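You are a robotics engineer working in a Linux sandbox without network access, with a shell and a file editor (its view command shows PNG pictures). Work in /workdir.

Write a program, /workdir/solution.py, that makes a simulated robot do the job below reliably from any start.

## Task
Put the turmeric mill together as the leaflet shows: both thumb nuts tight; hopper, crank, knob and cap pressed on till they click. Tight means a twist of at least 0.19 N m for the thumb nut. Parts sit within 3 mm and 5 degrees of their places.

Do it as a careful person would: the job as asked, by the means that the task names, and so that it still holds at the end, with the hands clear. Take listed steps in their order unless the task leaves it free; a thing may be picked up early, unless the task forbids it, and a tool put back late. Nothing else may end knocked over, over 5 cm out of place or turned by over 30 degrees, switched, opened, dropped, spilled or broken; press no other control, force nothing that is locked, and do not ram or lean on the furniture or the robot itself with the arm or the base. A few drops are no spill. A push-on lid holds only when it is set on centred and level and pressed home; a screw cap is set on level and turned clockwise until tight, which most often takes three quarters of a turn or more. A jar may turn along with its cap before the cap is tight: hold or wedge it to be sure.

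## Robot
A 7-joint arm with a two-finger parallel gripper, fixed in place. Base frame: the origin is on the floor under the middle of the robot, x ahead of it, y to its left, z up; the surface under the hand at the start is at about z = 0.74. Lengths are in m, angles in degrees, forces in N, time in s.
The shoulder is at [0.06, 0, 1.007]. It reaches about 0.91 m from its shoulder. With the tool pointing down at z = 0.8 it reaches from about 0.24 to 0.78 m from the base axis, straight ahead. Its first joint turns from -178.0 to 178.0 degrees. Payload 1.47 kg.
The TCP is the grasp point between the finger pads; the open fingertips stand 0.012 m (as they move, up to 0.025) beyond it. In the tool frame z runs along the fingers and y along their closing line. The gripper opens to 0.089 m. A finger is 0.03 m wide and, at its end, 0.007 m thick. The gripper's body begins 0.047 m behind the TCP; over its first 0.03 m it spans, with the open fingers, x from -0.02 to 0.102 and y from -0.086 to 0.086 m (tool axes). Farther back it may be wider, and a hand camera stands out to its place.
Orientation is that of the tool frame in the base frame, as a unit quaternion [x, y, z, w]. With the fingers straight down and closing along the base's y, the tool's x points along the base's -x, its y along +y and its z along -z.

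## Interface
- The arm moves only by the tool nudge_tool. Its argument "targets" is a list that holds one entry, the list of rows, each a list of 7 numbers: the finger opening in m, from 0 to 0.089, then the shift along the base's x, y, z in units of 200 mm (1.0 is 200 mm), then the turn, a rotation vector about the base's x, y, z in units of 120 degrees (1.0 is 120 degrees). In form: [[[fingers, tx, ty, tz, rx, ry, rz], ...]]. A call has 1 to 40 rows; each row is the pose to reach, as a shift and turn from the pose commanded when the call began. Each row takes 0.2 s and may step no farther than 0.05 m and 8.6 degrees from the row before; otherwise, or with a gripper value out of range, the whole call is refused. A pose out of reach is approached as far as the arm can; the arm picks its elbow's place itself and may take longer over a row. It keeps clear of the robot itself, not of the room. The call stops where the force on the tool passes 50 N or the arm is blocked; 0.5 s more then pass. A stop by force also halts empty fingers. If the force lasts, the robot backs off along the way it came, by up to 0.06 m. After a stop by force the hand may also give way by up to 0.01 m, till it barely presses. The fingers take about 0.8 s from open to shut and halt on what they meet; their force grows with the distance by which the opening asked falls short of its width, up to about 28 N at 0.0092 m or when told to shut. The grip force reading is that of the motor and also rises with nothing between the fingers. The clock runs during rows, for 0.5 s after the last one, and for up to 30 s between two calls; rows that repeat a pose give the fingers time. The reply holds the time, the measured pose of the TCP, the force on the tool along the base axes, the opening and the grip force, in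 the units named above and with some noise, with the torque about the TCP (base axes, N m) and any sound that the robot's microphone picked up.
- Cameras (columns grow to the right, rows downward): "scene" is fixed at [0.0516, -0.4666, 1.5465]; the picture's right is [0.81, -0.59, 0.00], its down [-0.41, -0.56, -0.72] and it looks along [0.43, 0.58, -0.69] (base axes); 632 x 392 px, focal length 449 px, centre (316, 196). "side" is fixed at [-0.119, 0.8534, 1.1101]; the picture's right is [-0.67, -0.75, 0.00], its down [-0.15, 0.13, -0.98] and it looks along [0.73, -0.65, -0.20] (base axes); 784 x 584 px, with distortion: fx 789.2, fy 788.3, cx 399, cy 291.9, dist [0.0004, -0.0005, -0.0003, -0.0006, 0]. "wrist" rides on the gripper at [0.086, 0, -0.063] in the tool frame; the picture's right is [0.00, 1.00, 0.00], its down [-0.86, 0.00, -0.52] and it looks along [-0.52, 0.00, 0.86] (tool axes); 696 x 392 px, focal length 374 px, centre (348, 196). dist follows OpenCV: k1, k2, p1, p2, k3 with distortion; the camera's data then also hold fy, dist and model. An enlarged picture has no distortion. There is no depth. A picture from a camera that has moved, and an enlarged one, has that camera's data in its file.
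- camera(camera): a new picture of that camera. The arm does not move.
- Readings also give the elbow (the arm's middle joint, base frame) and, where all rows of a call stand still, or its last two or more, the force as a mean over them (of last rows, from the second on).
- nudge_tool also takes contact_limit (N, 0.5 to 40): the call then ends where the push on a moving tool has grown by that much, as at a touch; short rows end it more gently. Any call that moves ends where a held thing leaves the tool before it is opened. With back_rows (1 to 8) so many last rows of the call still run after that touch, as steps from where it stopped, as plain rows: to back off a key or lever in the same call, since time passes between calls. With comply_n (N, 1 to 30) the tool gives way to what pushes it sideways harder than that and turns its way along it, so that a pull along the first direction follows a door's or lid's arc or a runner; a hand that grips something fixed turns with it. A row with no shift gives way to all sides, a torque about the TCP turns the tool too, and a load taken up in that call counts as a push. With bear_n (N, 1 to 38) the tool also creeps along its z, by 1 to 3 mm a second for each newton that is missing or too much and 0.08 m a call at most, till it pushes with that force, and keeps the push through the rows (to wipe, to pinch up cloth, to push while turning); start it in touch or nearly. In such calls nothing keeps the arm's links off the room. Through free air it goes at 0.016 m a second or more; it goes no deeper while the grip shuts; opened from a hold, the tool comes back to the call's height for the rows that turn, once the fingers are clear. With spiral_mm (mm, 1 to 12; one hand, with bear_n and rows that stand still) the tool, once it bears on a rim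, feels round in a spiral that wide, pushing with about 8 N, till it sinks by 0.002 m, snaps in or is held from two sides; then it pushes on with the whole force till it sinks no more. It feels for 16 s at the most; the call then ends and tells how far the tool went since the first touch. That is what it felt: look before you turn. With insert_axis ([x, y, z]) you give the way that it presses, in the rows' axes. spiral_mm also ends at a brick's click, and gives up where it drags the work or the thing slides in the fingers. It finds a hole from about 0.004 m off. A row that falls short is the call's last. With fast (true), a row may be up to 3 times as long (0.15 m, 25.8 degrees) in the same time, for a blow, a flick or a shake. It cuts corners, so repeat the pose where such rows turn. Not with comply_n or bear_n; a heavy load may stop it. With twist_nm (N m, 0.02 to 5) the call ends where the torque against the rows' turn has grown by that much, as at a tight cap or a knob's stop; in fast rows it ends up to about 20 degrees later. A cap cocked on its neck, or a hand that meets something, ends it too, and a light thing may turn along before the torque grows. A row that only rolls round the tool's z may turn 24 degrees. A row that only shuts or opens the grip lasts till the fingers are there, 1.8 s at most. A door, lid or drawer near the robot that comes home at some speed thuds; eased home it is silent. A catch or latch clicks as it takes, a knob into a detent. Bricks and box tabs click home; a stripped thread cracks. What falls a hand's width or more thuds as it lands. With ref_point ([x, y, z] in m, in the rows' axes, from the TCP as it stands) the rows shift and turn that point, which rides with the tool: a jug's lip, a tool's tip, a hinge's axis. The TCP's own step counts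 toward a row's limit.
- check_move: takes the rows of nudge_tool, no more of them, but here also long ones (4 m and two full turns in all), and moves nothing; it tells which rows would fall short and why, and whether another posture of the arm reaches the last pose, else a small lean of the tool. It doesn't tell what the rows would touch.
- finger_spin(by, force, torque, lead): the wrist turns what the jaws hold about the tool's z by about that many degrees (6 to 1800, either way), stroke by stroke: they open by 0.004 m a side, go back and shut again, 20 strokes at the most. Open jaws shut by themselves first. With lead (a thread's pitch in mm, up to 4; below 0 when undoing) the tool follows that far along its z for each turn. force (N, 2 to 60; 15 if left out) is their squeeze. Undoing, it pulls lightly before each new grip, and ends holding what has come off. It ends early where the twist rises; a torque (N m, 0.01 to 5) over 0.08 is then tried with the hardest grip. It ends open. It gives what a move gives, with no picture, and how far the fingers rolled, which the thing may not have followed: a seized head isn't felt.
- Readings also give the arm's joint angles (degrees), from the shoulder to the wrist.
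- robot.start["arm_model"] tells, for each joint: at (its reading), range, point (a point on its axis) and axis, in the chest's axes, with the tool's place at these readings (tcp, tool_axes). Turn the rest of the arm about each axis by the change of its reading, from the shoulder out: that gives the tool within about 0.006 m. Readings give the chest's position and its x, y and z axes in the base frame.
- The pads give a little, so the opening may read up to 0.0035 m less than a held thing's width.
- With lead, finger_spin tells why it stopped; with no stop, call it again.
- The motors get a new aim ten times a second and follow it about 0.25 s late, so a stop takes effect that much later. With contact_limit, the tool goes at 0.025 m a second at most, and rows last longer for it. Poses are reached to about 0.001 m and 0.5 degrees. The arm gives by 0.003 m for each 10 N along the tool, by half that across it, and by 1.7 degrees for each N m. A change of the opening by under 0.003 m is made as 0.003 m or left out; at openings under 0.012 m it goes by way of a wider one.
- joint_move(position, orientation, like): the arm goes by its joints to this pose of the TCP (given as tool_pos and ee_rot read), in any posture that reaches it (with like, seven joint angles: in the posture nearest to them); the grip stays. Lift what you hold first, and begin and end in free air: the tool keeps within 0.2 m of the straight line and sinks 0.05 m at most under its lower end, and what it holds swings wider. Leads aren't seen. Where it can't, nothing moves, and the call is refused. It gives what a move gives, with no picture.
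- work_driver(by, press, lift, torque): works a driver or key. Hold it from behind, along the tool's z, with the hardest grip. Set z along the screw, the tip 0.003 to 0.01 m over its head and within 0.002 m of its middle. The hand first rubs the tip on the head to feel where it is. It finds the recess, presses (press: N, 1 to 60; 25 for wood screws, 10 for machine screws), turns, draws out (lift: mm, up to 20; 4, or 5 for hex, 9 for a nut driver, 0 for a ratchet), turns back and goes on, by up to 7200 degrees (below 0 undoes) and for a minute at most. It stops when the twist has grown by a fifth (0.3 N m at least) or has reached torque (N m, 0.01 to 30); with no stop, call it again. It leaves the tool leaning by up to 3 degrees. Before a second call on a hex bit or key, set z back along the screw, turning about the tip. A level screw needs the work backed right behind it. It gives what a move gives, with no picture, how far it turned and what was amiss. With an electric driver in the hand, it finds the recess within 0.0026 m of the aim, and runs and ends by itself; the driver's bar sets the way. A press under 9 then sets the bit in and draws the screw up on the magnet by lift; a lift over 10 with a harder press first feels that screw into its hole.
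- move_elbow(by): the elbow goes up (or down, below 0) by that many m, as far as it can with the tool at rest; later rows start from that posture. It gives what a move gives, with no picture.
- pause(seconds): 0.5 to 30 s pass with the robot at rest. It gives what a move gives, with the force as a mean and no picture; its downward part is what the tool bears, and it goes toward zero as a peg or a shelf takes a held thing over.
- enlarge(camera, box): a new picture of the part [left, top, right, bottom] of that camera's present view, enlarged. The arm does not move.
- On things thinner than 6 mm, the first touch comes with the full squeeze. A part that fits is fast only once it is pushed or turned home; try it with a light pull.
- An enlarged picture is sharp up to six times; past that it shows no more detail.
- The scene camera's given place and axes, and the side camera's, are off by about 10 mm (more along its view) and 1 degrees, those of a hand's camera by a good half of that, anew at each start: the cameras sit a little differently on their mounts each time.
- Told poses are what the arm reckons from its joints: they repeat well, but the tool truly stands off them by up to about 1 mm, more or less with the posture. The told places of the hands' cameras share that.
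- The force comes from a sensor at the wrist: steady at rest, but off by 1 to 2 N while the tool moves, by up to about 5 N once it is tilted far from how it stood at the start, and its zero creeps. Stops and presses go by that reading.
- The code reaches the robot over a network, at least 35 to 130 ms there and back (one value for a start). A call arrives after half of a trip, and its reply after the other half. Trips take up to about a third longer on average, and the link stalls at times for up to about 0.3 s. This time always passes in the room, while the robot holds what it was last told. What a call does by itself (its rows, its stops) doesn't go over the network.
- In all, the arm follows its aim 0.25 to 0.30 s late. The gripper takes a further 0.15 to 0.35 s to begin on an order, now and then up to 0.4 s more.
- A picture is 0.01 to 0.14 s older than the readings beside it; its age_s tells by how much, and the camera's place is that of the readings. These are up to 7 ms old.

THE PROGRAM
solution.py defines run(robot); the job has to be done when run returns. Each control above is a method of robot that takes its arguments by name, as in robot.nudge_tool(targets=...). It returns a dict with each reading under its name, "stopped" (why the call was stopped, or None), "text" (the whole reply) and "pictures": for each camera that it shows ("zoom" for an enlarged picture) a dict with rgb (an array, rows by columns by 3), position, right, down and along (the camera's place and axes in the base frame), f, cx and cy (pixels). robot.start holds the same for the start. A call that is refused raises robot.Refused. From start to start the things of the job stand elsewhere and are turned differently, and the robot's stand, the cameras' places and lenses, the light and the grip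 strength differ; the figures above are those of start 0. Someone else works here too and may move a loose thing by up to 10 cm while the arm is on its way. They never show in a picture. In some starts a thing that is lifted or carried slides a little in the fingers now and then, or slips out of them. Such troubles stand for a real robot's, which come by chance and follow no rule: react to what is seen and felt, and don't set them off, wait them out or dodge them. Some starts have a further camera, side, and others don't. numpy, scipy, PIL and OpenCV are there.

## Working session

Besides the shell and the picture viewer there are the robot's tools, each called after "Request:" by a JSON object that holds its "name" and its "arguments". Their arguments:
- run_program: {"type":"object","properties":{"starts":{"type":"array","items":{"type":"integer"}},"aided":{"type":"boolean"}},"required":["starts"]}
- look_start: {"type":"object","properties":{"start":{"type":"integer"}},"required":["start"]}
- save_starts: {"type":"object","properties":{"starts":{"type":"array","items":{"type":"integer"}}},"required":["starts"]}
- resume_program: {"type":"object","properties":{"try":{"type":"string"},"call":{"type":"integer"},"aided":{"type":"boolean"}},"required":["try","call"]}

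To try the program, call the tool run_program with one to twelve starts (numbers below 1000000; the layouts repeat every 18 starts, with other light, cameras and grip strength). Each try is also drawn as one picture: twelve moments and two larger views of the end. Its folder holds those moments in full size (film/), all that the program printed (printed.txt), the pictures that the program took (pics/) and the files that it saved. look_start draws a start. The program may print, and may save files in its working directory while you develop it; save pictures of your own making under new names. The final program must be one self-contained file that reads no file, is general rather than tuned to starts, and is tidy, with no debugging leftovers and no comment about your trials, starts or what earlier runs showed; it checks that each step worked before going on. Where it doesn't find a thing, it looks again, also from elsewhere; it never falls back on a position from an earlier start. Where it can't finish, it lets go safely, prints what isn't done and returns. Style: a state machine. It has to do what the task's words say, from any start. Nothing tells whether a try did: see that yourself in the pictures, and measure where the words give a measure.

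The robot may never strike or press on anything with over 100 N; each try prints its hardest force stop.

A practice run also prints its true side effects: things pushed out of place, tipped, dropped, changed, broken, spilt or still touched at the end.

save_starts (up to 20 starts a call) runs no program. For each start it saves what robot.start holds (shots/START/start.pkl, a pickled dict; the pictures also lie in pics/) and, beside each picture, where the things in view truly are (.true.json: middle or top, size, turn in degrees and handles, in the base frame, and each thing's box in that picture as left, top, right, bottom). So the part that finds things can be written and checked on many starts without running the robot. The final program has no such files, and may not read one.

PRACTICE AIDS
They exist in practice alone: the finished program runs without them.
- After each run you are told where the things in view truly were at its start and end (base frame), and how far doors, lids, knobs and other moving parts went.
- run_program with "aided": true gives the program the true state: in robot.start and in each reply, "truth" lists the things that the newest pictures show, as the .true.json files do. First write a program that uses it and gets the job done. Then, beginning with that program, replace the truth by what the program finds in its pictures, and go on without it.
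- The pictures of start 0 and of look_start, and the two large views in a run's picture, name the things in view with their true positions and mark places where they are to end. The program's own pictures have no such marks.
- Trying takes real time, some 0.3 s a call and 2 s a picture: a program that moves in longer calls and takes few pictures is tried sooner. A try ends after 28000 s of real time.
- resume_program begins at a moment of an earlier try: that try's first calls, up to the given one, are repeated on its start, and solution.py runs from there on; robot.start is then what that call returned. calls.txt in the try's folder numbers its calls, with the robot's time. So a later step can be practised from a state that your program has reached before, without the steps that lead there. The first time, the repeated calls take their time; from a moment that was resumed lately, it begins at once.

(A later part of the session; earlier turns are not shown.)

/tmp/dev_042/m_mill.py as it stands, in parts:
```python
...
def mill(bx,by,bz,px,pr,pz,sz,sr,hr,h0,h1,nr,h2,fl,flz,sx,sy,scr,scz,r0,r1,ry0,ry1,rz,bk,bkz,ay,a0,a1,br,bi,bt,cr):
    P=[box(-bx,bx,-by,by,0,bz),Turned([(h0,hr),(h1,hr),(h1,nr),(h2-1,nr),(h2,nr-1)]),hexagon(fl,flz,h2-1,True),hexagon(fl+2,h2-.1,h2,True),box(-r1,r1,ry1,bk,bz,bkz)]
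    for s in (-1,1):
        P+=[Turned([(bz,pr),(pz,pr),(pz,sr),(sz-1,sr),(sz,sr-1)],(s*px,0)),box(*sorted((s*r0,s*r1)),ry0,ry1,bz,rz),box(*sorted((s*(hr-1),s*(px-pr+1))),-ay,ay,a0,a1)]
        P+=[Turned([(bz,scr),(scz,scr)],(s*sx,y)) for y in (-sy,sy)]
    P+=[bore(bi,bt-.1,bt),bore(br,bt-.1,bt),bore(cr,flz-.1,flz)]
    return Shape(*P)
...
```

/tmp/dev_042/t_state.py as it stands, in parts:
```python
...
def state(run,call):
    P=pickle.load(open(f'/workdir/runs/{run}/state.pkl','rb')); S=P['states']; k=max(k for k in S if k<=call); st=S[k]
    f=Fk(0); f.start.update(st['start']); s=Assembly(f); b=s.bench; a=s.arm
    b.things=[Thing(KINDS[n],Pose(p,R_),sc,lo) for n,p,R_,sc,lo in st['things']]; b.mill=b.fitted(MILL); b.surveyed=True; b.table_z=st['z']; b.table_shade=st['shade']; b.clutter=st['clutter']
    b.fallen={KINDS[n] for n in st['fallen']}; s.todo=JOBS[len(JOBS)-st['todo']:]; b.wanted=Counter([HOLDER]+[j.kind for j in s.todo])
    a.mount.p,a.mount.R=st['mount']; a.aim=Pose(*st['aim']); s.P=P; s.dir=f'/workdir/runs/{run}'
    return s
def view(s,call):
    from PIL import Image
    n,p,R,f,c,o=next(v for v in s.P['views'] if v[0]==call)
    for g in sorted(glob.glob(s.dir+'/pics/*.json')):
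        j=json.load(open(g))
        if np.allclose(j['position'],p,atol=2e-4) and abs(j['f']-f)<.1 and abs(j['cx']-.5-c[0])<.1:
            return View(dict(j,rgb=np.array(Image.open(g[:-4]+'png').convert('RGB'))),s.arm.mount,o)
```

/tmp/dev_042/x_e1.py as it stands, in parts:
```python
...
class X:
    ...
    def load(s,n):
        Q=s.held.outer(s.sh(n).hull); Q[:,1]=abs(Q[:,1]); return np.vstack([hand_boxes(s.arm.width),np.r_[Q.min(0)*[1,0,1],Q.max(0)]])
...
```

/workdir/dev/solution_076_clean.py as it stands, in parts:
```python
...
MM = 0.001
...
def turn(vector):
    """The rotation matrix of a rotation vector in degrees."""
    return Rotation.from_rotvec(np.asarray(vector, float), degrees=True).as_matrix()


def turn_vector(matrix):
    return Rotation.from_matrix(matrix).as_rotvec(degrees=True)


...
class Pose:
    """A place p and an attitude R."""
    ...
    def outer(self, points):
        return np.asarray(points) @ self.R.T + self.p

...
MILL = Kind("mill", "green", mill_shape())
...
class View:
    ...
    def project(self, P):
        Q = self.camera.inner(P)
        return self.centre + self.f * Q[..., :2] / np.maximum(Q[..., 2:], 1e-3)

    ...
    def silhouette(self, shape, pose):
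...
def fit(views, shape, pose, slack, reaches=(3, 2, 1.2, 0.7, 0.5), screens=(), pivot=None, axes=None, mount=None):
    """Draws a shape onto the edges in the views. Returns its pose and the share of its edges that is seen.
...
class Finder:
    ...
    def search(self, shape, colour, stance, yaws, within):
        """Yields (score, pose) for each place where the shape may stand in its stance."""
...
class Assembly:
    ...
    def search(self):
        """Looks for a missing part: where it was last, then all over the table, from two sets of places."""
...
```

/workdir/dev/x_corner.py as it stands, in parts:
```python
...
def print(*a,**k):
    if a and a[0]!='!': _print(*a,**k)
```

```bash
cd /workdir && cat dev/p3_vision.py
```

```text
# ---------------------------------------------------------------- seeing

WIDE_OPEN = 0.089
TOLD_CAMERA = Pose([0.0862, 0, -0.0632], turn([0, -31.13, 0]) @ turn([0, 0, 90]))


class View:
    """A picture with its camera. The camera's x is right, its y down, its z ahead."""

    def __init__(self, picture, mount, opening=WIDE_OPEN):
        axes = np.array([picture["right"], picture["down"], picture["along"]]).T
        self.told = Pose(picture["position"], Rotation.from_matrix(axes).as_matrix())
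        self.mount = mount
        self.f, self.centre = picture["f"], np.array([picture["cx"], picture["cy"]]) - 0.5
        self.rgb = np.ascontiguousarray(picture["rgb"])
        self.extent = np.array(self.rgb.shape[1::-1])
        self.tones = cv2.GaussianBlur(np.log(self.rgb.astype(np.float32) + 20), (0, 0), 0.8)
        self.tool = self.told @ TOLD_CAMERA.inverse()
        self.opening = opening

    @property
    def camera(self):
        return self.told @ self.mount

    @cached_property
    def fingers(self):
        return finger_shape(self.opening), self.tool

    def project(self, P):
        Q = self.camera.inner(P)
        return self.centre + self.f * Q[..., :2] / np.maximum(Q[..., 2:], 1e-3)

    def rays(self, pixels):
        Q = (np.asarray(pixels, float) - self.centre) / self.f
        return np.concatenate([Q, np.ones_like(Q[..., :1])], -1) @ self.camera.R.T

    def at_height(self, pixels, z):
        rays, eye = self.rays(pixels), self.camera.p
        return eye + rays * (z - eye[2]) / np.minimum(rays[..., 2:], -1e-3)

    def pixel_size(self, point):
        return max(self.camera.inner(point)[2], 0.02) / self.f

    def shows(self, pixels, margin=2):
        return ((pixels > margin) & (pixels < self.extent - 1 - margin)).all(-1)

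    def sample(self, image, pixels):
        pixels = np.asarray(pixels, np.float32)
        flat = pixels.reshape(len(pixels), -1, 2)
        values = cv2.remap(image, flat, None, cv2.INTER_LINEAR, borderMode=cv2.BORDER_REPLICATE)
        return values.reshape(pixels.shape[:-1] + image.shape[2:])

    def silhouette(self, shape, pose):
        mask = np.zeros(self.extent[::-1], np.uint8)
        for lump in shape.lumps:
            points = pose.outer(lump)
            pixels = self.project(points[self.camera.inner(points)[:, 2] > 0.02])
            if len(pixels) > 2:
                cv2.fillConvexPoly(mask, cv2.convexHull(np.int32(pixels * 8)), 1, shift=3)
        return mask


class Outline:
    """The edges of a shape that one view should show."""

    NOISE = 0.012
    CLEAR = 0.03

    def __init__(self, view, shape, pose, screens=(), count=60):
        self.view = view
        eye = view.camera.p
        self.pixel = view.pixel_size(pose.outer(shape.middle))
        P, T = shape.edges(pose.inner(eye), max(shape.size / count, 2.5 * self.pixel))
        seen = view.shows(view.project(pose.outer(P)), 3)
        for screen, place in (view.fingers, *screens):
            seen &= ~screen.hides(place.inner(pose.outer(P)), place.inner(eye))
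        self.P, self.T, self.share = P[seen], T[seen], seen.mean()

    def pixels(self, pose):
        """Where the edge points fall, and the directions across the edges."""
        pixels = self.view.project(pose.outer(self.P))
        along = unit(self.view.project(pose.outer(self.P + 0.1 * MM * self.T)) - pixels)
        return pixels, along[:, ::-1] * [-1, 1]

    def match(self, pose, reach):
        """The likeliest edge within reach pixels of each point: its offset, normal and strength."""
        pixels, across = self.pixels(pose)
        span = int(reach) + 1
        line = pixels[:, None] + np.arange(-span - 2, span + 3)[:, None] * across[:, None]
        beside = across[:, None, ::-1] * [-1, 1]
        tones = sum(self.view.sample(self.view.tones, line + k * beside) for k in (-1.5, 0, 1.5)) / 3
        slope = np.linalg.norm(tones[:, 2:] - tones[:, :-2], axis=2) / 2
        steps = np.arange(-span, span + 1)
        left, mid, right = slope[:, :-2], slope[:, 1:-1], slope[:, 2:]
        strength = np.where((mid > left) & (mid >= right), np.clip(mid - self.NOISE, 0, None), 0)
        strength = strength / (strength + self.CLEAR)
        best = (strength * np.exp(-2 * (steps / reach) ** 2)).argmax(1)
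        pick = np.arange(len(best)), best
        bend = np.minimum(left[pick] - 2 * mid[pick] + right[pick], -1e-9)
        return steps[best] + np.clip(0.5 * (left[pick] - right[pick]) / bend, -0.5, 0.5), across, strength[pick]

    def equations(self, pose, pivot, reach):
        """How far (mm) each point is from its edge, and how shifting and turning the shape or the camera acts on that."""
        reach = max(reach * MM / self.pixel, 2.0)
        offset, across, strength = self.match(pose, reach)
        X, camera = pose.outer(self.P), self.view.camera
        Q = camera.inner(X)
        pull = np.c_[across, -(across * Q[:, :2]).sum(1) / Q[:, 2]]
        push = pull @ camera.R.T
        degree = math.radians(1) / MM
        J = np.c_[push, np.cross(X - pivot, push) * degree, -pull, -np.cross(Q, pull) * degree]
        size = Q[:, 2] / self.view.f / MM
        return J, offset * size, strength / (0.4 + size) ** 2, reach * size / 2.5

    def support(self, pose):
        """For each point, how plainly the picture has an edge there (0 to 1)."""
        reach = max(0.7 * MM / self.pixel, 2.0)
        offset, _, strength = self.match(pose, reach)
        return np.minimum(1.5 * strength, 1) * np.exp(-3 * (offset / reach) ** 2)

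    def firmness(self, pose):
        """The support without that of edges which merely cross the outline."""
        offset = self.match(pose, max(0.7 * MM / self.pixel, 2.0))[0]
        step = np.linalg.norm(np.gradient(self.pixels(pose)[0], axis=0), axis=1)
        return self.support(pose) * np.exp(-(4 * np.gradient(offset) / np.clip(step, 1, 5)) ** 2)


def fit(views, shape, pose, slack, reaches=(3, 2, 1.2, 0.7, 0.5), screens=(), pivot=None, axes=None, mount=None):
    """Draws a shape onto the edges in the views. Returns its pose and the share of its edges that is seen.

    slack tells how far it may be off: three shifts (mm) and three turns (degrees) along the axes.
    A given mount is the camera's, and is put right as well.
    """
    pivot = shape.middle if pivot is None else pivot
    axes = np.eye(3) if axes is None else axes
    slack = np.r_[slack, (10, 10, 10, 1, 1, 1) if mount else np.zeros(6)]
    ways = np.kron(np.diag([1, 1, 0, 0]), axes) + np.kron(np.diag([0, 0, 1, 1]), np.eye(3))
    ways = (ways * slack)[:, slack > 0]
    gone = np.zeros(ways.shape[1])
    drawn_at = None
    for reach in reaches:
        if drawn_at is None or mount or not pose.near(drawn_at, 0.8 * MM, 2):
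            outlines = [Outline(view, shape, pose, screens) for view in views]
            outlines, drawn_at = [outline for outline in outlines if len(outline.P) > 5], pose
        if not outlines:
            return pose, 0.0
        rows = [outline.equations(pose, pose.outer(pivot), reach) for outline in outlines]
        J, miss, weight, scale = (np.concatenate(column) for column in zip(*rows))
        J, x = J @ ways, np.zeros(len(gone))
        for _ in range(5):
            w = weight / (1 + ((J @ x - miss) / scale) ** 2) ** 2
            x = np.linalg.solve(J.T @ (w[:, None] * J) + np.eye(len(x)), J.T @ (w * miss) - gone)
        gone += x
        step = ways @ x
        pose = pose.turned(step[3:6], pose.outer(pivot)).shifted(step[:3] * MM)
        if mount:
            mount.p, mount.R = mount.outer(step[6:9] * MM), mount.R @ turn(step[9:])
    return pose, float(np.concatenate([outline.support(pose) for outline in outlines]).mean())


def explained(view, shape, pose, screens):
    """The share of the picture's edges within a shape's silhouette that the shape accounts for."""
    outline = Outline(view, shape, pose, screens, count=200)
    drawn = np.zeros(view.extent[::-1], np.uint8)
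    columns, rows = np.int32(np.round(outline.pixels(pose)[0])).T
    drawn[rows, columns] = 1
    tones = blurred(view.tones, 1.5)
    slope = np.sqrt(sum(cv2.Sobel(tones, -1, *way, scale=1 / 8) ** 2 for way in ((1, 0), (0, 1))).sum(2))
    edges = ramp(slope, 0.022, 0.05) * view.silhouette(shape, pose)
    for screen in (view.fingers, *screens):
        edges *= 1 - view.silhouette(*screen)
    return float(((edges * widened(drawn, max(4, MM / outline.pixel))).sum() + 1) / (edges.sum() + 1))


def likeness(views, shape, pose, screens):
    """How well a shape and close pictures of a thing agree, both ways round (0 to 1)."""
    outlines = [Outline(view, shape, pose, screens) for view in views]
    if min(len(outline.P) for outline in outlines) < 12:
        return 0.0
    firmness = min(outline.firmness(pose).mean() for outline in outlines)
    return float(firmness * np.mean([explained(view, shape, pose, screens) for view in views]) ** 0.5)


# A hue is the pair log(red / green), log(blue / green), less the table's: its angle, spread and least size.
HUES = {"red": (-3, 22, 0.45), "orange": (-45, 16, 0.55), "wood": (-56, 14, 0.24),
        "brass": (-75, 12, 0.33), "green": (196, 25, 0.18)}


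def shades(view):
    return cv2.GaussianBlur(np.log(view.rgb.astype(np.float32) + 8), (0, 0), 0.8)


def ramp(value, none, full):
    return np.clip((value - none) / (full - none), 0, 1)


def blurred(image, sigma):
    return cv2.GaussianBlur(image, (0, 0), sigma)


def widened(mask, radius):
    return cv2.dilate(mask, cv2.getStructuringElement(cv2.MORPH_ELLIPSE, (2 * int(radius) + 1,) * 2))


class Finder:
    """Searches one view for shapes that rest on the table: by colour first, then by their edges."""

    GRID = 36

    def __init__(self, view, table_shade, table_z, screens=()):
        self.view, self.table_z, self.screens = view, table_z, screens
        self.pixel = view.pixel_size(view.at_height(view.centre, table_z))
        self.free = np.ones(view.extent[::-1], np.float32)
        for shape, pose in (view.fingers, *screens):
            self.free[widened(view.silhouette(shape, pose), 1 + 2 * MM / self.pixel) > 0] = 0
        red, green, blue = cv2.split(shades(view) - table_shade.astype(np.float32))
        self.strength, self.hue = cv2.cartToPolar(red - green, blue - green, angleInDegrees=True)
        light = (red + green + blue) / 3
        self.contrast = light - self.surroundings(np.where(self.free > 0, light, 0))

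    def surroundings(self, image):
        """The median over a hand's width about each pixel."""
        small = cv2.resize(image, None, fx=self.pixel / 0.005, fy=self.pixel / 0.005, interpolation=cv2.INTER_AREA)
        small = cv2.medianBlur(np.uint8(np.clip(small * 64 + 160, 0, 255)), 21)
        return cv2.resize((np.float32(small) - 160) / 64, image.shape[::-1])

    @lru_cache(maxsize=16)
    def colour(self, name):
        """For each pixel, how well it suits a colour (0 to 1)."""
        if name in HUES:
            angle, spread, least = HUES[name]
            suits = np.exp(-0.5 * (wrap(self.hue - angle) / spread) ** 4) * ramp(self.strength, 0.75 * least, 1.15 * least)
        elif name == "dark":
            suits = ramp(self.strength, 0.24, 0.14) * ramp(self.contrast, -0.3, -0.6)
        else:
            detail = np.abs(self.contrast - blurred(self.contrast, 2 * MM / self.pixel))
            suits = ramp(self.strength, 0.26, 0.16) * ramp(blurred(detail, 3 * MM / self.pixel), 0.012, 0.05)
            suits *= ramp(self.contrast, -1.0, -0.7)
        return np.float32(suits * self.free)

    def seeds(self, colour, size):
        """Pixels about which a thing of this colour and size may lie."""
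        amount = blurred(self.colour(colour), size / 6 / self.pixel)
        span = 2 * int(size / 2.5 / self.pixel) + 1
        rows, columns = np.nonzero((amount == cv2.dilate(amount, np.ones((span, span)))) & (amount > 0.15))
        seeds = []
        for k in np.argsort(-amount[rows, columns]):
            pixel = np.array([columns[k], rows[k]], float)
            if all(np.abs(pixel - other).max() > span / 2 for other in seeds):
                seeds.append(pixel)
        return seeds

    def patch(self, pixel, size, colour):
        """A coarse view about a pixel, with the edge strength in eight directions and the colour."""
        view, half = self.view, int(1.4 * self.GRID)
        scale = min(1.0, self.GRID * view.pixel_size(view.at_height(pixel, self.table_z)) / size)
        patch = copy.copy(view)
        patch.f, patch.centre = view.f * scale, (view.centre - pixel) * scale + half
        patch.extent = np.array([2 * half + 1] * 2)
        span = round(patch.extent[0] / scale)
        corner = np.array([[1, 0, (span - 1) / 2 - pixel[0]], [0, 1, (span - 1) / 2 - pixel[1]]])
        tones, colour, free = (cv2.resize(cv2.warpAffine(layer, corner, (span, span)), tuple(patch.extent),
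                                          interpolation=cv2.INTER_AREA)
                               for layer in (view.tones, self.colour(colour), self.free))
        gx, gy = (cv2.Sobel(tones, -1, *way, scale=1 / 8) for way in ((1, 0), (0, 1)))
        slopes = np.array([np.linalg.norm(gx * way[0] + gy * way[1], axis=2) for way in map(level, np.arange(8) * 22.5)])
        slopes = np.clip(slopes - np.roll(slopes, 4, 0) - Outline.NOISE, 0, None) * (cv2.erode(free, None) > 0.9)
        edges = np.array([blurred(cv2.dilate(layer / (layer + 0.05), None), 0.8) for layer in np.float32(slopes)])
        return patch, edges, colour

    def slide(self, patch, edges, colour, shape, pose, reach):
        """Slides a shape over a patch. Returns the best score and the pose that has it."""
        middle = pose.outer(shape.middle)
        way = pose.inner(patch.camera.p) - shape.middle
        P, T = shape.sketch(15 * round(heading(way) / 15), 10 * round(angle_between(way, UP) / 10))
        pixels = patch.project(pose.outer(P))
        along = patch.project(pose.outer(P + MM * T)) - pixels
        layer = np.round(np.arctan2(along[:, 0], -along[:, 1]) / np.pi * 8).astype(int) % 8
        column, row = np.clip(np.round(pixels).astype(int) - reach, 0, patch.extent - 2 * reach - 1).T
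        windows = np.lib.stride_tricks.sliding_window_view(edges, (2 * reach + 1,) * 2, (1, 2))
        inside = patch.silhouette(shape, pose)[reach:-reach, reach:-reach]
        rim = widened(inside, 4) - widened(inside, 1)
        kernel = np.float32(inside / max(inside.sum(), 1) - 0.7 * rim / max(rim.sum(), 1))
        score = windows[layer, row, column].mean(0) * (0.2 + cv2.matchTemplate(colour, kernel, cv2.TM_CCORR))
        best = np.array(np.unravel_index(score.argmax(), score.shape))[::-1] - reach
        return score.max(), pose.shifted(patch.at_height(patch.project(middle) + best, middle[2]) - middle)

    def suit(self, shape, pose, colour):
        """How well the colour fills a shape's silhouette and ends at its rim."""
        inside = self.view.silhouette(shape, pose)
        gap = 1 + 1.5 * MM / self.pixel
        rim = widened(inside, 3 * gap) - widened(inside, gap)
        shares = [(self.colour(colour) * mask).sum() / max((self.free * mask).sum(), 1) for mask in (inside, rim)]
        return float(ramp(shares[0], 0, 0.6) * (1 - 0.7 * shares[1]))

    def search(self, shape, colour, stance, yaws, within):
        """Yields (score, pose) for each place where the shape may stand in its stance."""
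        height = self.table_z + stance.outer(shape.middle)[2]
        for seed in self.seeds(colour, shape.size):
            spot = self.view.at_height(seed, height)
            if not within(spot):
                continue
            patch = self.patch(seed, shape.size, colour)
            poses = [upright([0, 0, self.table_z], yaw) @ stance for yaw in yaws]
            poses = [pose.shifted(spot - pose.outer(shape.middle)) for pose in poses]
            tries = sorted((self.slide(*patch, shape, pose, self.GRID // 2) for pose in poses), key=lambda t: -t[0])
            tries = [self.slide(*patch, shape, pose, 4) for _, pose in tries[:6]]
            score, pose = max(tries, key=lambda t: t[0])
            if score > 0.12:
                yield self.judge(shape, colour, pose, len(yaws) > 1)

    def judge(self, shape, colour, pose, turns):
        """Fits a shape that is roughly in place. Returns its score and pose."""
        reach = max(shape.size / self.GRID * 1.5, 2.5 * self.pixel) / MM
        pose, support = fit([self.view], shape, pose, (5, 5, 0, 0, 0, 10 * turns),
                            reach * np.array([1, 0.7, 0.4, 0.2]), self.screens)
        seen = min(1.0, 1.25 * Outline(self.view, shape, pose, self.screens).share)
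        return support * seen * self.suit(shape, pose, colour), pose
```

```bash
cd /workdir && python3 - <<'E'
import json
for s in (113,117):
    T={}
    for c in ('scene','wrist','side'):
        try: j=json.load(open(f'shots/{s}/pics/000_{c}.true.json'))
        except Exception as e: continue
        for t in (j if isinstance(j,list) else j.get('things',j)):
            T[t.get('name')+str(t.get('middle') or t.get('top'))]=t
    for k,t in T.items(): print(s,{a:b for a,b in t.items() if a in('name','middle','top','turn','turn_deg')})
E
```

```text
113 {'name': 'catch scoop'}
113 {'name': 'six-sided ring burr'}
113 {'name': 'mill spindle'}
113 {'name': 'brass spacer'}
113 {'name': 'cone burr'}
113 {'name': 'feed auger'}
113 {'name': 'bearing bridge'}
113 {'name': 'flanged bush'}
113 {'name': 'fineness ring'}
113 {'name': 'brass hopper'}
113 {'name': 'thumb nut'}
113 {'name': 'mill crank'}
113 {'name': 'crank knob'}
113 {'name': 'red spindle cap'}
117 {'name': 'catch scoop'}
117 {'name': 'six-sided ring burr'}
117 {'name': 'mill spindle'}
117 {'name': 'brass spacer'}
117 {'name': 'cone burr'}
117 {'name': 'feed auger'}
117 {'name': 'bearing bridge'}
117 {'name': 'flanged bush'}
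117 {'name': 'fineness ring'}
117 {'name': 'brass hopper'}
117 {'name': 'thumb nut'}
117 {'name': 'mill crank'}
117 {'name': 'crank knob'}
117 {'name': 'red spindle cap'}
```

```bash
cd /workdir && for s in 113 117; do cat shots/$s/pics/000_wrist.json | tr -d ' \n'; echo; done; cat start0/pics/000_wrist.json | tr -d ' \n'; echo; python3 -c "
import json
j=json.load(open('shots/113/pics/000_scene.true.json')); print(str(j)[:1500])"; sed -n '/^class Arm/,$p' dev/p4_arm.py
```

```text
{"position":[0.2948,-0.0817,1.183],"right":[0.0003,1.0,0.0009],"down":[0.8545,-0.0007,0.5195],"along":[0.5195,0.0006,-0.8545],"f":373.8,"cx":348.0,"cy":196.0,"age_s":0.029}
{"position":[0.2893,0.1066,1.1912],"right":[0.001,1.0,-0.0003],"down":[0.8559,-0.0006,0.5171],"along":[0.5171,-0.0008,-0.8559],"f":373.8,"cx":348.0,"cy":196.0,"age_s":0.023}
{"position":[0.2245,0.2627,1.2168],"right":[0.0009,1.0,-0.0019],"down":[0.854,0.0002,0.5204],"along":[0.5204,-0.0021,-0.854],"f":373.8,"cx":348.0,"cy":196.0,"age_s":0.07}
{'time_s': 0.0, 'things': [{'name': 'catch scoop', 'centre': [0.556, 0.185, 0.757], 'size': [0.052, 0.102, 0.034], 'yaw': 114.0, 'tilt': 0, 'foot_top_z': [0.74, 0.774], 'box': [201, 192, 240, 230]}, {'name': 'six-sided ring burr', 'centre': [0.435, 0.008, 0.757], 'size': [0.036, 0.042, 0.034], 'yaw': 66.0, 'tilt': 0, 'foot_top_z': [0.74, 0.774], 'box': [203, 263, 227, 290]}, {'name': 'mill spindle', 'centre': [0.554, 0.32, 0.808], 'size': [0.01, 0.01, 0.129], 'yaw': -78.0, 'tilt': 0, 'foot_top_z': [0.744, 0.873], 'box': [188, 141, 197, 178]}, {'name': 'brass spacer', 'centre': [0.694, 0.202, 0.746], 'size': [0.016, 0.016, 0.012], 'yaw': -8.0, 'tilt': 0, 'foot_top_z': [0.74, 0.752]}, {'name': 'cone burr', 'centre': [0.705, 0.285, 0.753], 'size': [0.025, 0.025, 0.027], 'yaw': 64.0, 'tilt':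 0, 'foot_top_z': [0.74, 0.767], 'box': [252, 161, 262, 175]}, {'name': 'feed auger', 'centre': [0.702, 0.072, 0.75], 'size': [0.021, 0.021, 0.02], 'yaw': 151.0, 'tilt': 0, 'foot_top_z': [0.74, 0.76], 'box': [305, 205, 311, 217]}, {'name': 'bearing bridge', 'centre': [0.498, -0.248, 0.745], 'size': [0.124, 0.026, 0.01], 'yaw': 65.0, 'tilt': 0, 'foot_top_z': [0.74, 0.75], 'box': [307, 320, 338, 385]}, {'name': 'flanged bush', 'centre': [0.506, 0.061, 0.749], 'size': [0.023, 0.023, 0.018], 'yaw': 40.0, 'tilt': 0, 'foot_top_z': [0.74, 0.758], 'box': [227, 243, 239, 255]}, {'name': 'fineness ring', 'centre': [0.625, -0.113, 0.745], 'size': [0.036, 0.036, 0.011], 'yaw': -65.0, 'tilt': 0, 'foot_top_
class Arm:
    """Moves and pictures. Rows count from the pose last commanded, which is kept as aim."""

    def __init__(self, robot):
        self.robot = robot
        self.reading = robot.start
        self.opening = WIDE_OPEN
        self.kinematics = Kinematics(robot.start)
        self.mount = Pose()
        self.offsets = []
        self.sounds, self.pops = "", 0
        self.lens = self.view(robot.start["pictures"]["wrist"])
        self.aim = self.pose

    @property
    def read_pose(self):
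        return Pose(self.reading["tool_pos"], Rotation.from_quat(self.reading["ee_rot"]).as_matrix())

    @property
    def pose(self):
        """The tool's pose, without the steady offset between its reading and the camera's."""
        offset = np.median(self.offsets, 0)
        return self.read_pose.shifted(offset[:3]).turned(offset[3:])

    @property
    def joints(self):
        return np.array(self.reading["joint angles"])

    @property
    def width(self):
        return self.reading["grip_width"]

    @property
    def force(self):
        return np.array(self.reading["wrist_force"])

    @property
    def hand_camera(self):
        """The camera's pose in the tool's frame."""
        return TOLD_CAMERA @ self.mount

    def call(self, control, aim=None, **arguments):
        """Runs a control that should end at aim. Returns why it stopped, if it did."""
        self.reading = getattr(self.robot, control)(**arguments)
        heard = self.reading.get("heard") or ""
        self.sounds, self.pops = self.sounds + heard, self.pops + heard.count("pop")
        stopped = self.reading["stopped"]
        give = (4 + 0.9 * np.linalg.norm(self.force)) * MM
        self.aim = self.pose if aim is None or stopped or self.pose.gap(aim)[0] > give else aim
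        return stopped

    def send(self, poses, **options):
        """Runs through the poses, one a row."""
        for first in range(0, len(poses), 40):
            batch, origin = poses[first:first + 40], self.aim
            rows = [[self.opening, *(pose.p - origin.p) / 0.2, *turn_vector(pose.R @ origin.R.T) / 120] for pose in batch]
            aim = None if "bear_n" in options else batch[-1]
            if self.call("nudge_tool", aim, targets=[np.array(rows).tolist()], **options) or self.aim is not aim:
                break
        return self.reading["stopped"]

    def line(self, goal, step=0.03, rest=1, **options):
        """Goes straight to a pose."""
        return self.send(straight(self.aim, goal, step) + [goal] * rest, **options)

    def shift(self, by, **options):
        return self.line(self.aim.shifted(by), **options)

    def stand(self, rows=2, **options):
        return self.send([self.aim] * rows, **options)

    def set_opening(self, opening):
        self.opening = float(np.clip(opening, 0.0, WIDE_OPEN))
        self.stand(2)

    def raise_elbow(self):
        """Rows that turn the hand far let the elbow sink to one side. This puts it up again, with the tool at rest."""
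        shoulder, upper_arm = np.radians(self.joints[1:3])
        return abs(math.sin(shoulder) * math.sin(upper_arm)) > 0.2 and self.call("move_elbow", self.aim, by=0.2)

    def swing(self, goal, joints):
        """Goes to a pose by the joints, in free air. Where that is refused, rows follow the same way."""
        offset = np.median(self.offsets, 0)
        told = goal.shifted(-offset[:3]).turned(-offset[3:])
        try:
            return self.call("joint_move", goal, position=told.p.tolist(), like=joints.tolist(),
                             orientation=Rotation.from_matrix(told.R).as_quat().tolist())
        except self.robot.Refused:
            marks = [self.kinematics.forward(q)[0] for q in np.radians(np.linspace(self.joints, joints, 12)[1:-1])]
            return self.send([pose for a, b in zip([self.aim, *marks], [*marks, goal]) for pose in straight(a, b, 0.03)])

    def view(self, picture):
        view, read = View(picture, self.mount, self.width), self.read_pose
        self.offsets.append(np.r_[view.tool.p - read.p, turn_vector(view.tool.R @ read.R.T)])
        return view

    def look(self, point=None, span=None):
        """A picture from the hand; with a point, enlarged so that it is span high there."""
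        if point is not None:
            Q = (self.pose @ self.hand_camera).inner(point)
            half = max(self.lens.f * span / Q[2] / 2, self.lens.extent[1] / 12) * self.lens.extent / self.lens.extent[1]
            if half[1] < 0.45 * self.lens.extent[1]:
                middle = np.clip(self.lens.centre + self.lens.f * Q[:2] / Q[2], half, self.lens.extent - half)
                frame = [int(round(edge)) for edge in (*(middle - half), *(middle + half))]
                return self.view(self.robot.enlarge(camera="wrist", box=frame)["pictures"]["zoom"])
        return self.view(self.robot.camera(camera="wrist")["pictures"]["wrist"])

    def facing(self, point, distance, R, row=0.0):
        """The tool pose from which the camera sees a point; row is its angle below the picture's middle."""
        sight = distance * np.array([0, math.sin(math.radians(row)), math.cos(math.radians(row))])
        return Pose(point - R @ self.hand_camera.outer(sight), R)


def straight(start, goal, step):
    distance, angle = start.gap(goal)
    count = max(1, math.ceil(distance / step), math.ceil(angle / 8))
    return [start.towards(goal, k / count) for k in range(1, count + 1)]
```

```bash
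cd /workdir && ls runs/076_start113/s05[4-9]* runs/076_start113/s06[0-3]* runs/076_start113/s08[0-9]*; python3 dev/mont.py /tmp/m.png 2 1 0 runs/076_start113/s054* runs/076_start113/s055* runs/076_start113/s056* runs/076_start113/s089* 2>&1 | tail -3; cat dev/mont.py
```

```text
runs/076_start113/s054_bush_hover.jpg
runs/076_start113/s055_bush_hand.jpg
runs/076_start113/s056_bush_hand.jpg
runs/076_start113/s057_bush_study.jpg
runs/076_start113/s058_bush_hover.jpg
runs/076_start113/s059_bush_hand.jpg
runs/076_start113/s060_bush_hand.jpg
runs/076_start113/s061_bush_study.jpg
runs/076_start113/s062_bush_hover.jpg
runs/076_start113/s063_bush_hand.jpg
runs/076_start113/s080_fineness_ring_hover.jpg
runs/076_start113/s081_fineness_ring_hand.jpg
runs/076_start113/s082_fineness_ring_hand.jpg
runs/076_start113/s083_fineness_ring_study.jpg
runs/076_start113/s084_fineness_ring_hover.jpg
runs/076_start113/s085_fineness_ring_hand.jpg
runs/076_start113/s086_fineness_ring_hand.jpg
runs/076_start113/s087_fineness_ring_study.jpg
runs/076_start113/s088_fineness_ring_hover.jpg
runs/076_start113/s089_fineness_ring_hand.jpg
import sys
from PIL import Image, ImageDraw
# usage: mont.py out cols scale crop(0/1) files...
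out,cols,sc,crop=sys.argv[1],int(sys.argv[2]),float(sys.argv[3]),int(sys.argv[4]); fs=sys.argv[5:]
ims=[]
for f in fs:
    im=Image.open(f).convert('RGB')
    if crop: w,h=im.size; im=im.crop(((w-h)//2,0,(w+h)//2,h))
    im=im.resize((int(im.width*sc),int(im.height*sc)),Image.LANCZOS); ImageDraw.Draw(im).text((3,3),f.split('/')[-1][:-4],fill=(255,255,0)); ims.append(im)
W=max(i.width for i in ims);H=max(i.height for i in ims)
M=Image.new('RGB',(W*cols,H*((len(ims)+cols-1)//cols)))
for k,im in enumerate(ims): M.paste(im,((k%cols)*W,(k//cols)*H))
M.save(out)
```

View /tmp/m.png

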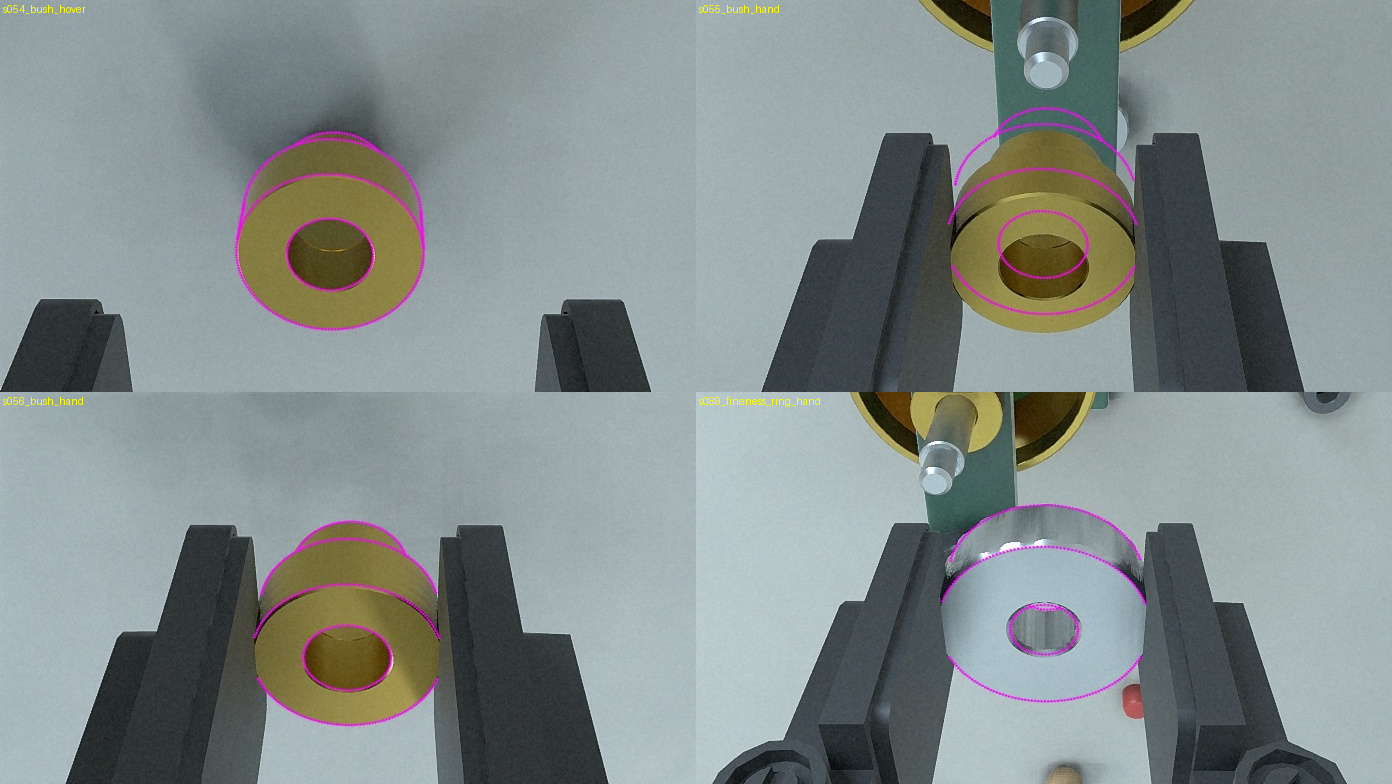

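```bash
cd /workdir && grep -n "def finger_shape" -A22 dev/p*.py | cut -c1-170; cat > dev/t_fing.py <<'E'
exec(open('/workdir/dev/t_state.py').read())
import sys
ims=[]
for run,call in (('076_start113',336),('076_start117',None),('076_start112',None),('076_start107',None)):
    if call is None:
        import re
        L=open(f'/workdir/runs/{run}/log.txt').read()
        call=int(re.search(r'lower_in bush #(\d+)',L).group(1))
    s=state(run,call)
    c=next(v[0] for v in s.P['views'] if v[0]>=call)
    v=view(s,c)
    im=(255*(v.rgb/255.)**0.6).astype(np.uint8)
    m=v.silhouette(*v.fingers)
    cs,_=cv2.findContours(m,cv2.RETR_LIST,cv2.CHAIN_APPROX_NONE); cv2.drawContours(im,cs,-1,(255,0,255),1)
    ims.append(im); print(run,c,v.opening)
cv2.imwrite('/tmp/m.png',np.vstack([np.hstack(ims[:2]),np.hstack(ims[2:])])[:,:,::-1])
E
python3 dev/t_fing.py
```

```text
dev/p5_plan.py:19:def finger_shape(opening):
dev/p5_plan.py-20-    x0, y0, _, x1, y1, _ = hand_boxes(opening)[1] / MM
dev/p5_plan.py-21-    tip = tip_length(opening) / MM
dev/p5_plan.py-22-    return Shape(box(x0, x1, y0 - 0.5, y1, -50, tip), box(x0, x1, -y1, 0.5 - y0, -50, tip))
dev/p5_plan.py-23-
dev/p5_plan.py-24-
dev/p5_plan.py-25-def lowest(boxes, tool):
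dev/p5_plan.py-26-    """The height of each box's lowest corner."""
dev/p5_plan.py-27-    middle, half = (boxes[:, :3] + boxes[:, 3:]) / 2, (boxes[:, 3:] - boxes[:, :3]) / 2
dev/p5_plan.py-28-    up = tool.R[2]
dev/p5_plan.py-29-    return tool.p[2] + middle @ [up[0], -abs(up[1]), up[2]] - half @ np.abs(up)
dev/p5_plan.py-30-
dev/p5_plan.py-31-
dev/p5_plan.py-32-def box_gap(boxes, Q):
dev/p5_plan.py-33-    """The least distance between boxes and points, up to 0.05 m; negative for a point inside."""
dev/p5_plan.py-34-    outside = np.maximum(boxes[:, None, :3] - Q, Q - boxes[:, None, 3:])
dev/p5_plan.py-35-    return (np.linalg.norm(np.maximum(outside, 0), axis=2) + np.minimum(outside.max(2), 0)).min(initial=0.05)
dev/p5_plan.py-36-
dev/p5_plan.py-37-
dev/p5_plan.py-38-def room(boxes, tool, points):
dev/p5_plan.py-39-    """The least distance between the hand and the points."""
dev/p5_plan.py-40-    Q = tool.inner(points)
dev/p5_plan.py-41-    Q = Q[(np.abs(Q) < [0.16, 0.14, 0.2]).all(1)]
076_start113 337 0.0228
076_start117 323 0.0227
076_start112 265 0.0227
076_start107 282 0.0229
```

View /tmp/m.png

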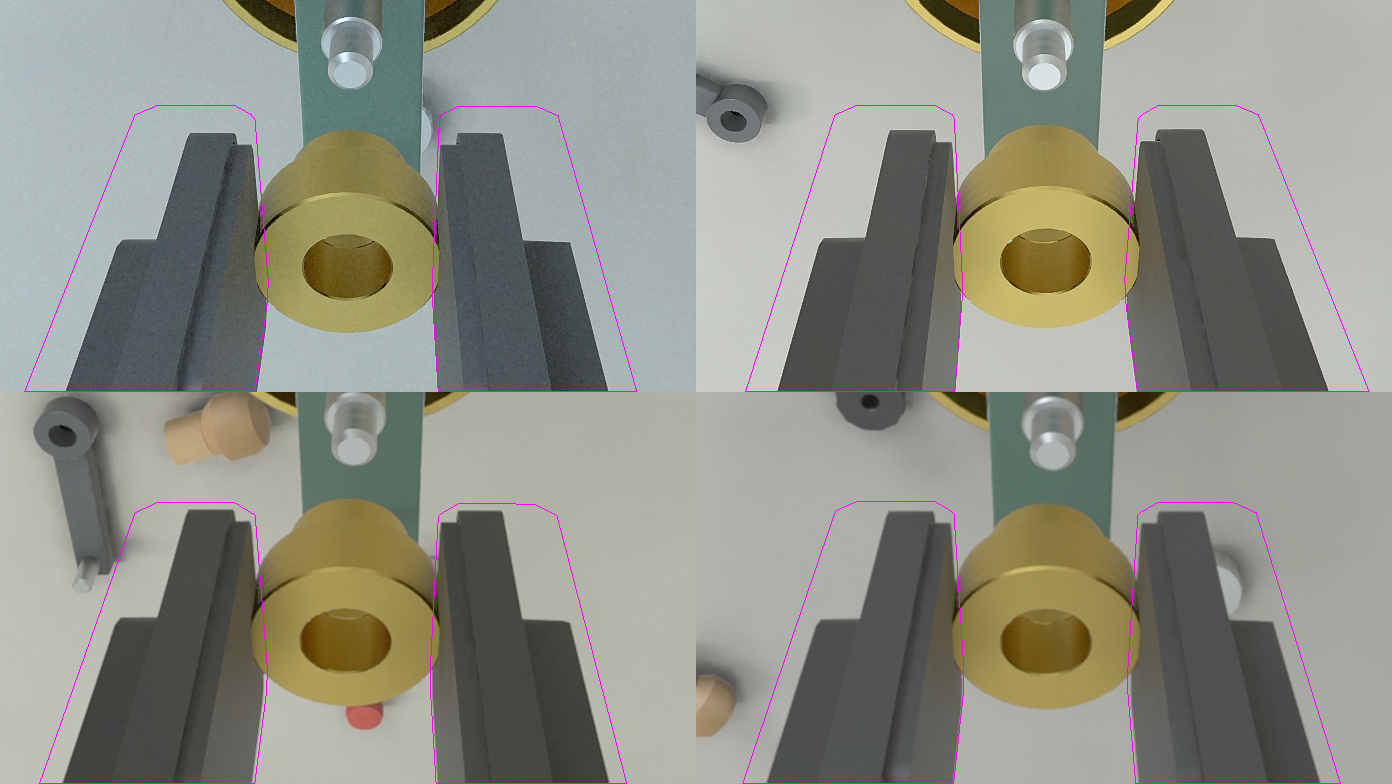

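```bash
cd /workdir && cat > dev/t_cal.py <<'E'
exec(open('/workdir/dev/t_state.py').read())
import sys,re
np.set_printoptions(suppress=True,precision=2,linewidth=200)
for run in sys.argv[1:]:
    s=state(run,45); k0=min(s.P['states'])
    calls=[v[0] for v in s.P['views'] if v[0]<=k0]
    V=[view(s,c) for c in calls]
    m=s.arm.mount; m0=Pose(m.p.copy(),m.R.copy()); mill=s.bench.mill.pose
    C=[v for v in V if abs(np.linalg.norm(v.told.p-mill.outer([0,0,.06]))-0.3)<0.02]
    print(run,calls,len(C),'mount',m0.p/MM,turn_vector(m0.R))
    print('  per view',[round(fit([v],MILL.shape,mill,(.001,)*6,(.5,))[1],2) for v in C])
    for v in C:
        p,su=fit([v],MILL.shape,mill,(5,5,5,1,1,1),(3,2,1.2,.7,.5,.5))
        print('    ',(p.p-mill.p)/MM,turn_vector(p.R@mill.R.T),round(su,2))
    for dy in (0,-2,-4,-6):
        m.p=m0.p+[0,dy*MM,0]; m.R=m0.R@turn([math.degrees(dy/300),0,0])
        p,su=fit(C,MILL.shape,mill,(2,2,1,0,0,1),(2,1.2,.7,.5,.5,.5,.5),mount=m)
        print('  start',dy,m.p/MM,turn_vector(m.R),p.p/MM,round(su,3))
E
python3 dev/t_cal.py 076_start113 076_start117 076_start107
```

```text
076_start113 [4, 7, 10, 13, 16, 19, 22, 25, 28, 31, 34, 37] 6 mount [3.85 9.42 3.67] [ 0.03 -0.29 -0.16]
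  per view [0.68, 0.67, 0.62, 0.7, 0.69, 0.61]
     [0.09 0.13 0.04] [ 0.11 -0.18  0.04] 0.7
     [ 0.1  -0.03  0.07] [ 0.03 -0.03  0.01] 0.68
     [-0.11 -0.21 -0.94] [-0.04 -0.05 -0.04] 0.62
     [-0.03  0.15  0.15] [0.07 0.04 0.05] 0.7
     [ 0.15  0.25 -0.02] [ 0.07 -0.16 -0.03] 0.7
     [ 0.06 -0.14  0.64] [-0.02 -0.03 -0.03] 0.62
  start 0 [3.85 9.43 3.68] [ 0.03 -0.29 -0.16] [619.25  25.41 740.12] 0.661
  start -2 [3.86 9.42 3.67] [ 0.02 -0.29 -0.15] [619.25  25.4  740.12] 0.661
  start -4 [3.85 9.41 3.67] [ 0.02 -0.29 -0.16] [619.25  25.4  740.12] 0.661
  start -6 [3.85 9.4  3.66] [ 0.02 -0.29 -0.16] [619.25  25.41 740.12] 0.661
076_start117 [5, 8, 11, 14, 17, 20, 23, 26, 29, 32, 35, 38] 6 mount [-2.67  9.22 10.62] [ 0.06  0.34 -0.02]
  per view [0.69, 0.67, 0.64, 0.68, 0.71, 0.68]
     [ 0.06  0.03 -0.16] [0.07 0.01 0.1 ] 0.7
     [-0.17 -0.11  1.01] [-0.07  0.08  0.  ] 0.68
     [-0.2   0.06 -0.52] [-0.06  0.02  0.14] 0.64
     [-0.15 -0.09  0.58] [-0.06  0.08 -0.02] 0.68
     [ 0.08  0.01 -0.47] [-0.11 -0.04 -0.06] 0.72
     [-0.23 -0.04  0.59] [0.05 0.09 0.05] 0.69
  start 0 [-2.67  9.22 10.62] [ 0.06  0.34 -0.01] [618.96  74.46 740.06] 0.68
  start -2 [-2.67  9.21 10.62] [ 0.06  0.34 -0.01] [618.96  74.46 740.06] 0.68
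  start -4 [-2.67  9.2  10.62] [ 0.06  0.34 -0.01] [618.96  74.46 740.06] 0.68
  start -6 [-2.66  9.19 10.62] [ 0.06  0.34 -0.01] [618.96  74.46 740.06] 0.68
076_start107 [5, 8, 11, 14, 17, 20, 23, 26, 29, 32, 35, 38] 6 mount [0.64 5.98 3.49] [-0.11  0.2  -0.28]
  per view [0.59, 0.57, 0.49, 0.59, 0.61, 0.54]
     [ 0.06 -0.19 -0.16] [ 0.03  0.16 -0.03] 0.59
     [0.03 0.13 0.71] [ 0.04 -0.09  0.06] 0.58
     [-0.49 -0.43 -1.7 ] [-0.24 -0.06  0.07] 0.49
     [-0.05  0.01  1.13] [-0.13 -0.06  0.03] 0.6
     [ 0.09 -0.04 -0.15] [-0.01 -0.04 -0.05] 0.61
     [-0.02 -0.17 -0.36] [-0.04 -0.   -0.07] 0.54
  start 0 [0.64 5.98 3.5 ] [-0.11  0.2  -0.29] [616.23  25.56 740.95] 0.564
  start -2 [0.65 5.96 3.5 ] [-0.11  0.2  -0.29] [616.24  25.55 740.94] 0.564
  start -4 [0.65 5.95 3.51] [-0.11  0.2  -0.29] [616.24  25.55 740.95] 0.564
  start -6 [0.64 5.92 3.5 ] [-0.12  0.2  -0.28] [616.24  25.56 740.94] 0.564
```

```bash
cd /workdir && cat > dev/t_fing.py <<'E'
exec(open('/workdir/dev/t_state.py').read())
import sys,re
ims=[]
for run,call in (('076_start113',386),('076_start117',None),('076_start112',None),('076_start107',None)):
    if call is None:
        L=open(f'/workdir/runs/{run}/log.txt').read()
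        call=int(re.search(r'lower_in bush #(\d+)',L).group(1))
    s=state(run,call)
    c=next(v[0] for v in s.P['views'] if v[0]>=call and v[3]<380)
    v=view(s,c)
    im=cv2.resize((255*(v.rgb/255.)**0.6).astype(np.uint8),None,fx=4,fy=4,interpolation=cv2.INTER_CUBIC)
    v.f*=4; v.centre=(v.centre+.5)*4-.5; v.extent=v.extent*4
    m=v.silhouette(*v.fingers)
    cs,_=cv2.findContours(m,cv2.RETR_LIST,cv2.CHAIN_APPROX_NONE); cv2.drawContours(im,cs,-1,(255,0,255),1)
    x,y=np.int32(v.project(v.tool.outer([0,0,.015])))
    ims.append(im[y-220:y+180,x-340:x+340]); print(run,c,v.opening,x/4,y/4)
cv2.imwrite('/tmp/m.png',np.vstack([np.hstack(ims[:2]),np.hstack(ims[2:])])[:,:,::-1])
E
python3 dev/t_fing.py
```

```text
076_start113 388 0.0228 336.0 278.75
076_start117 324 0.0227 355.5 285.5
076_start112 266 0.0227 335.75 305.75
076_start107 283 0.0229 343.75 289.75
```

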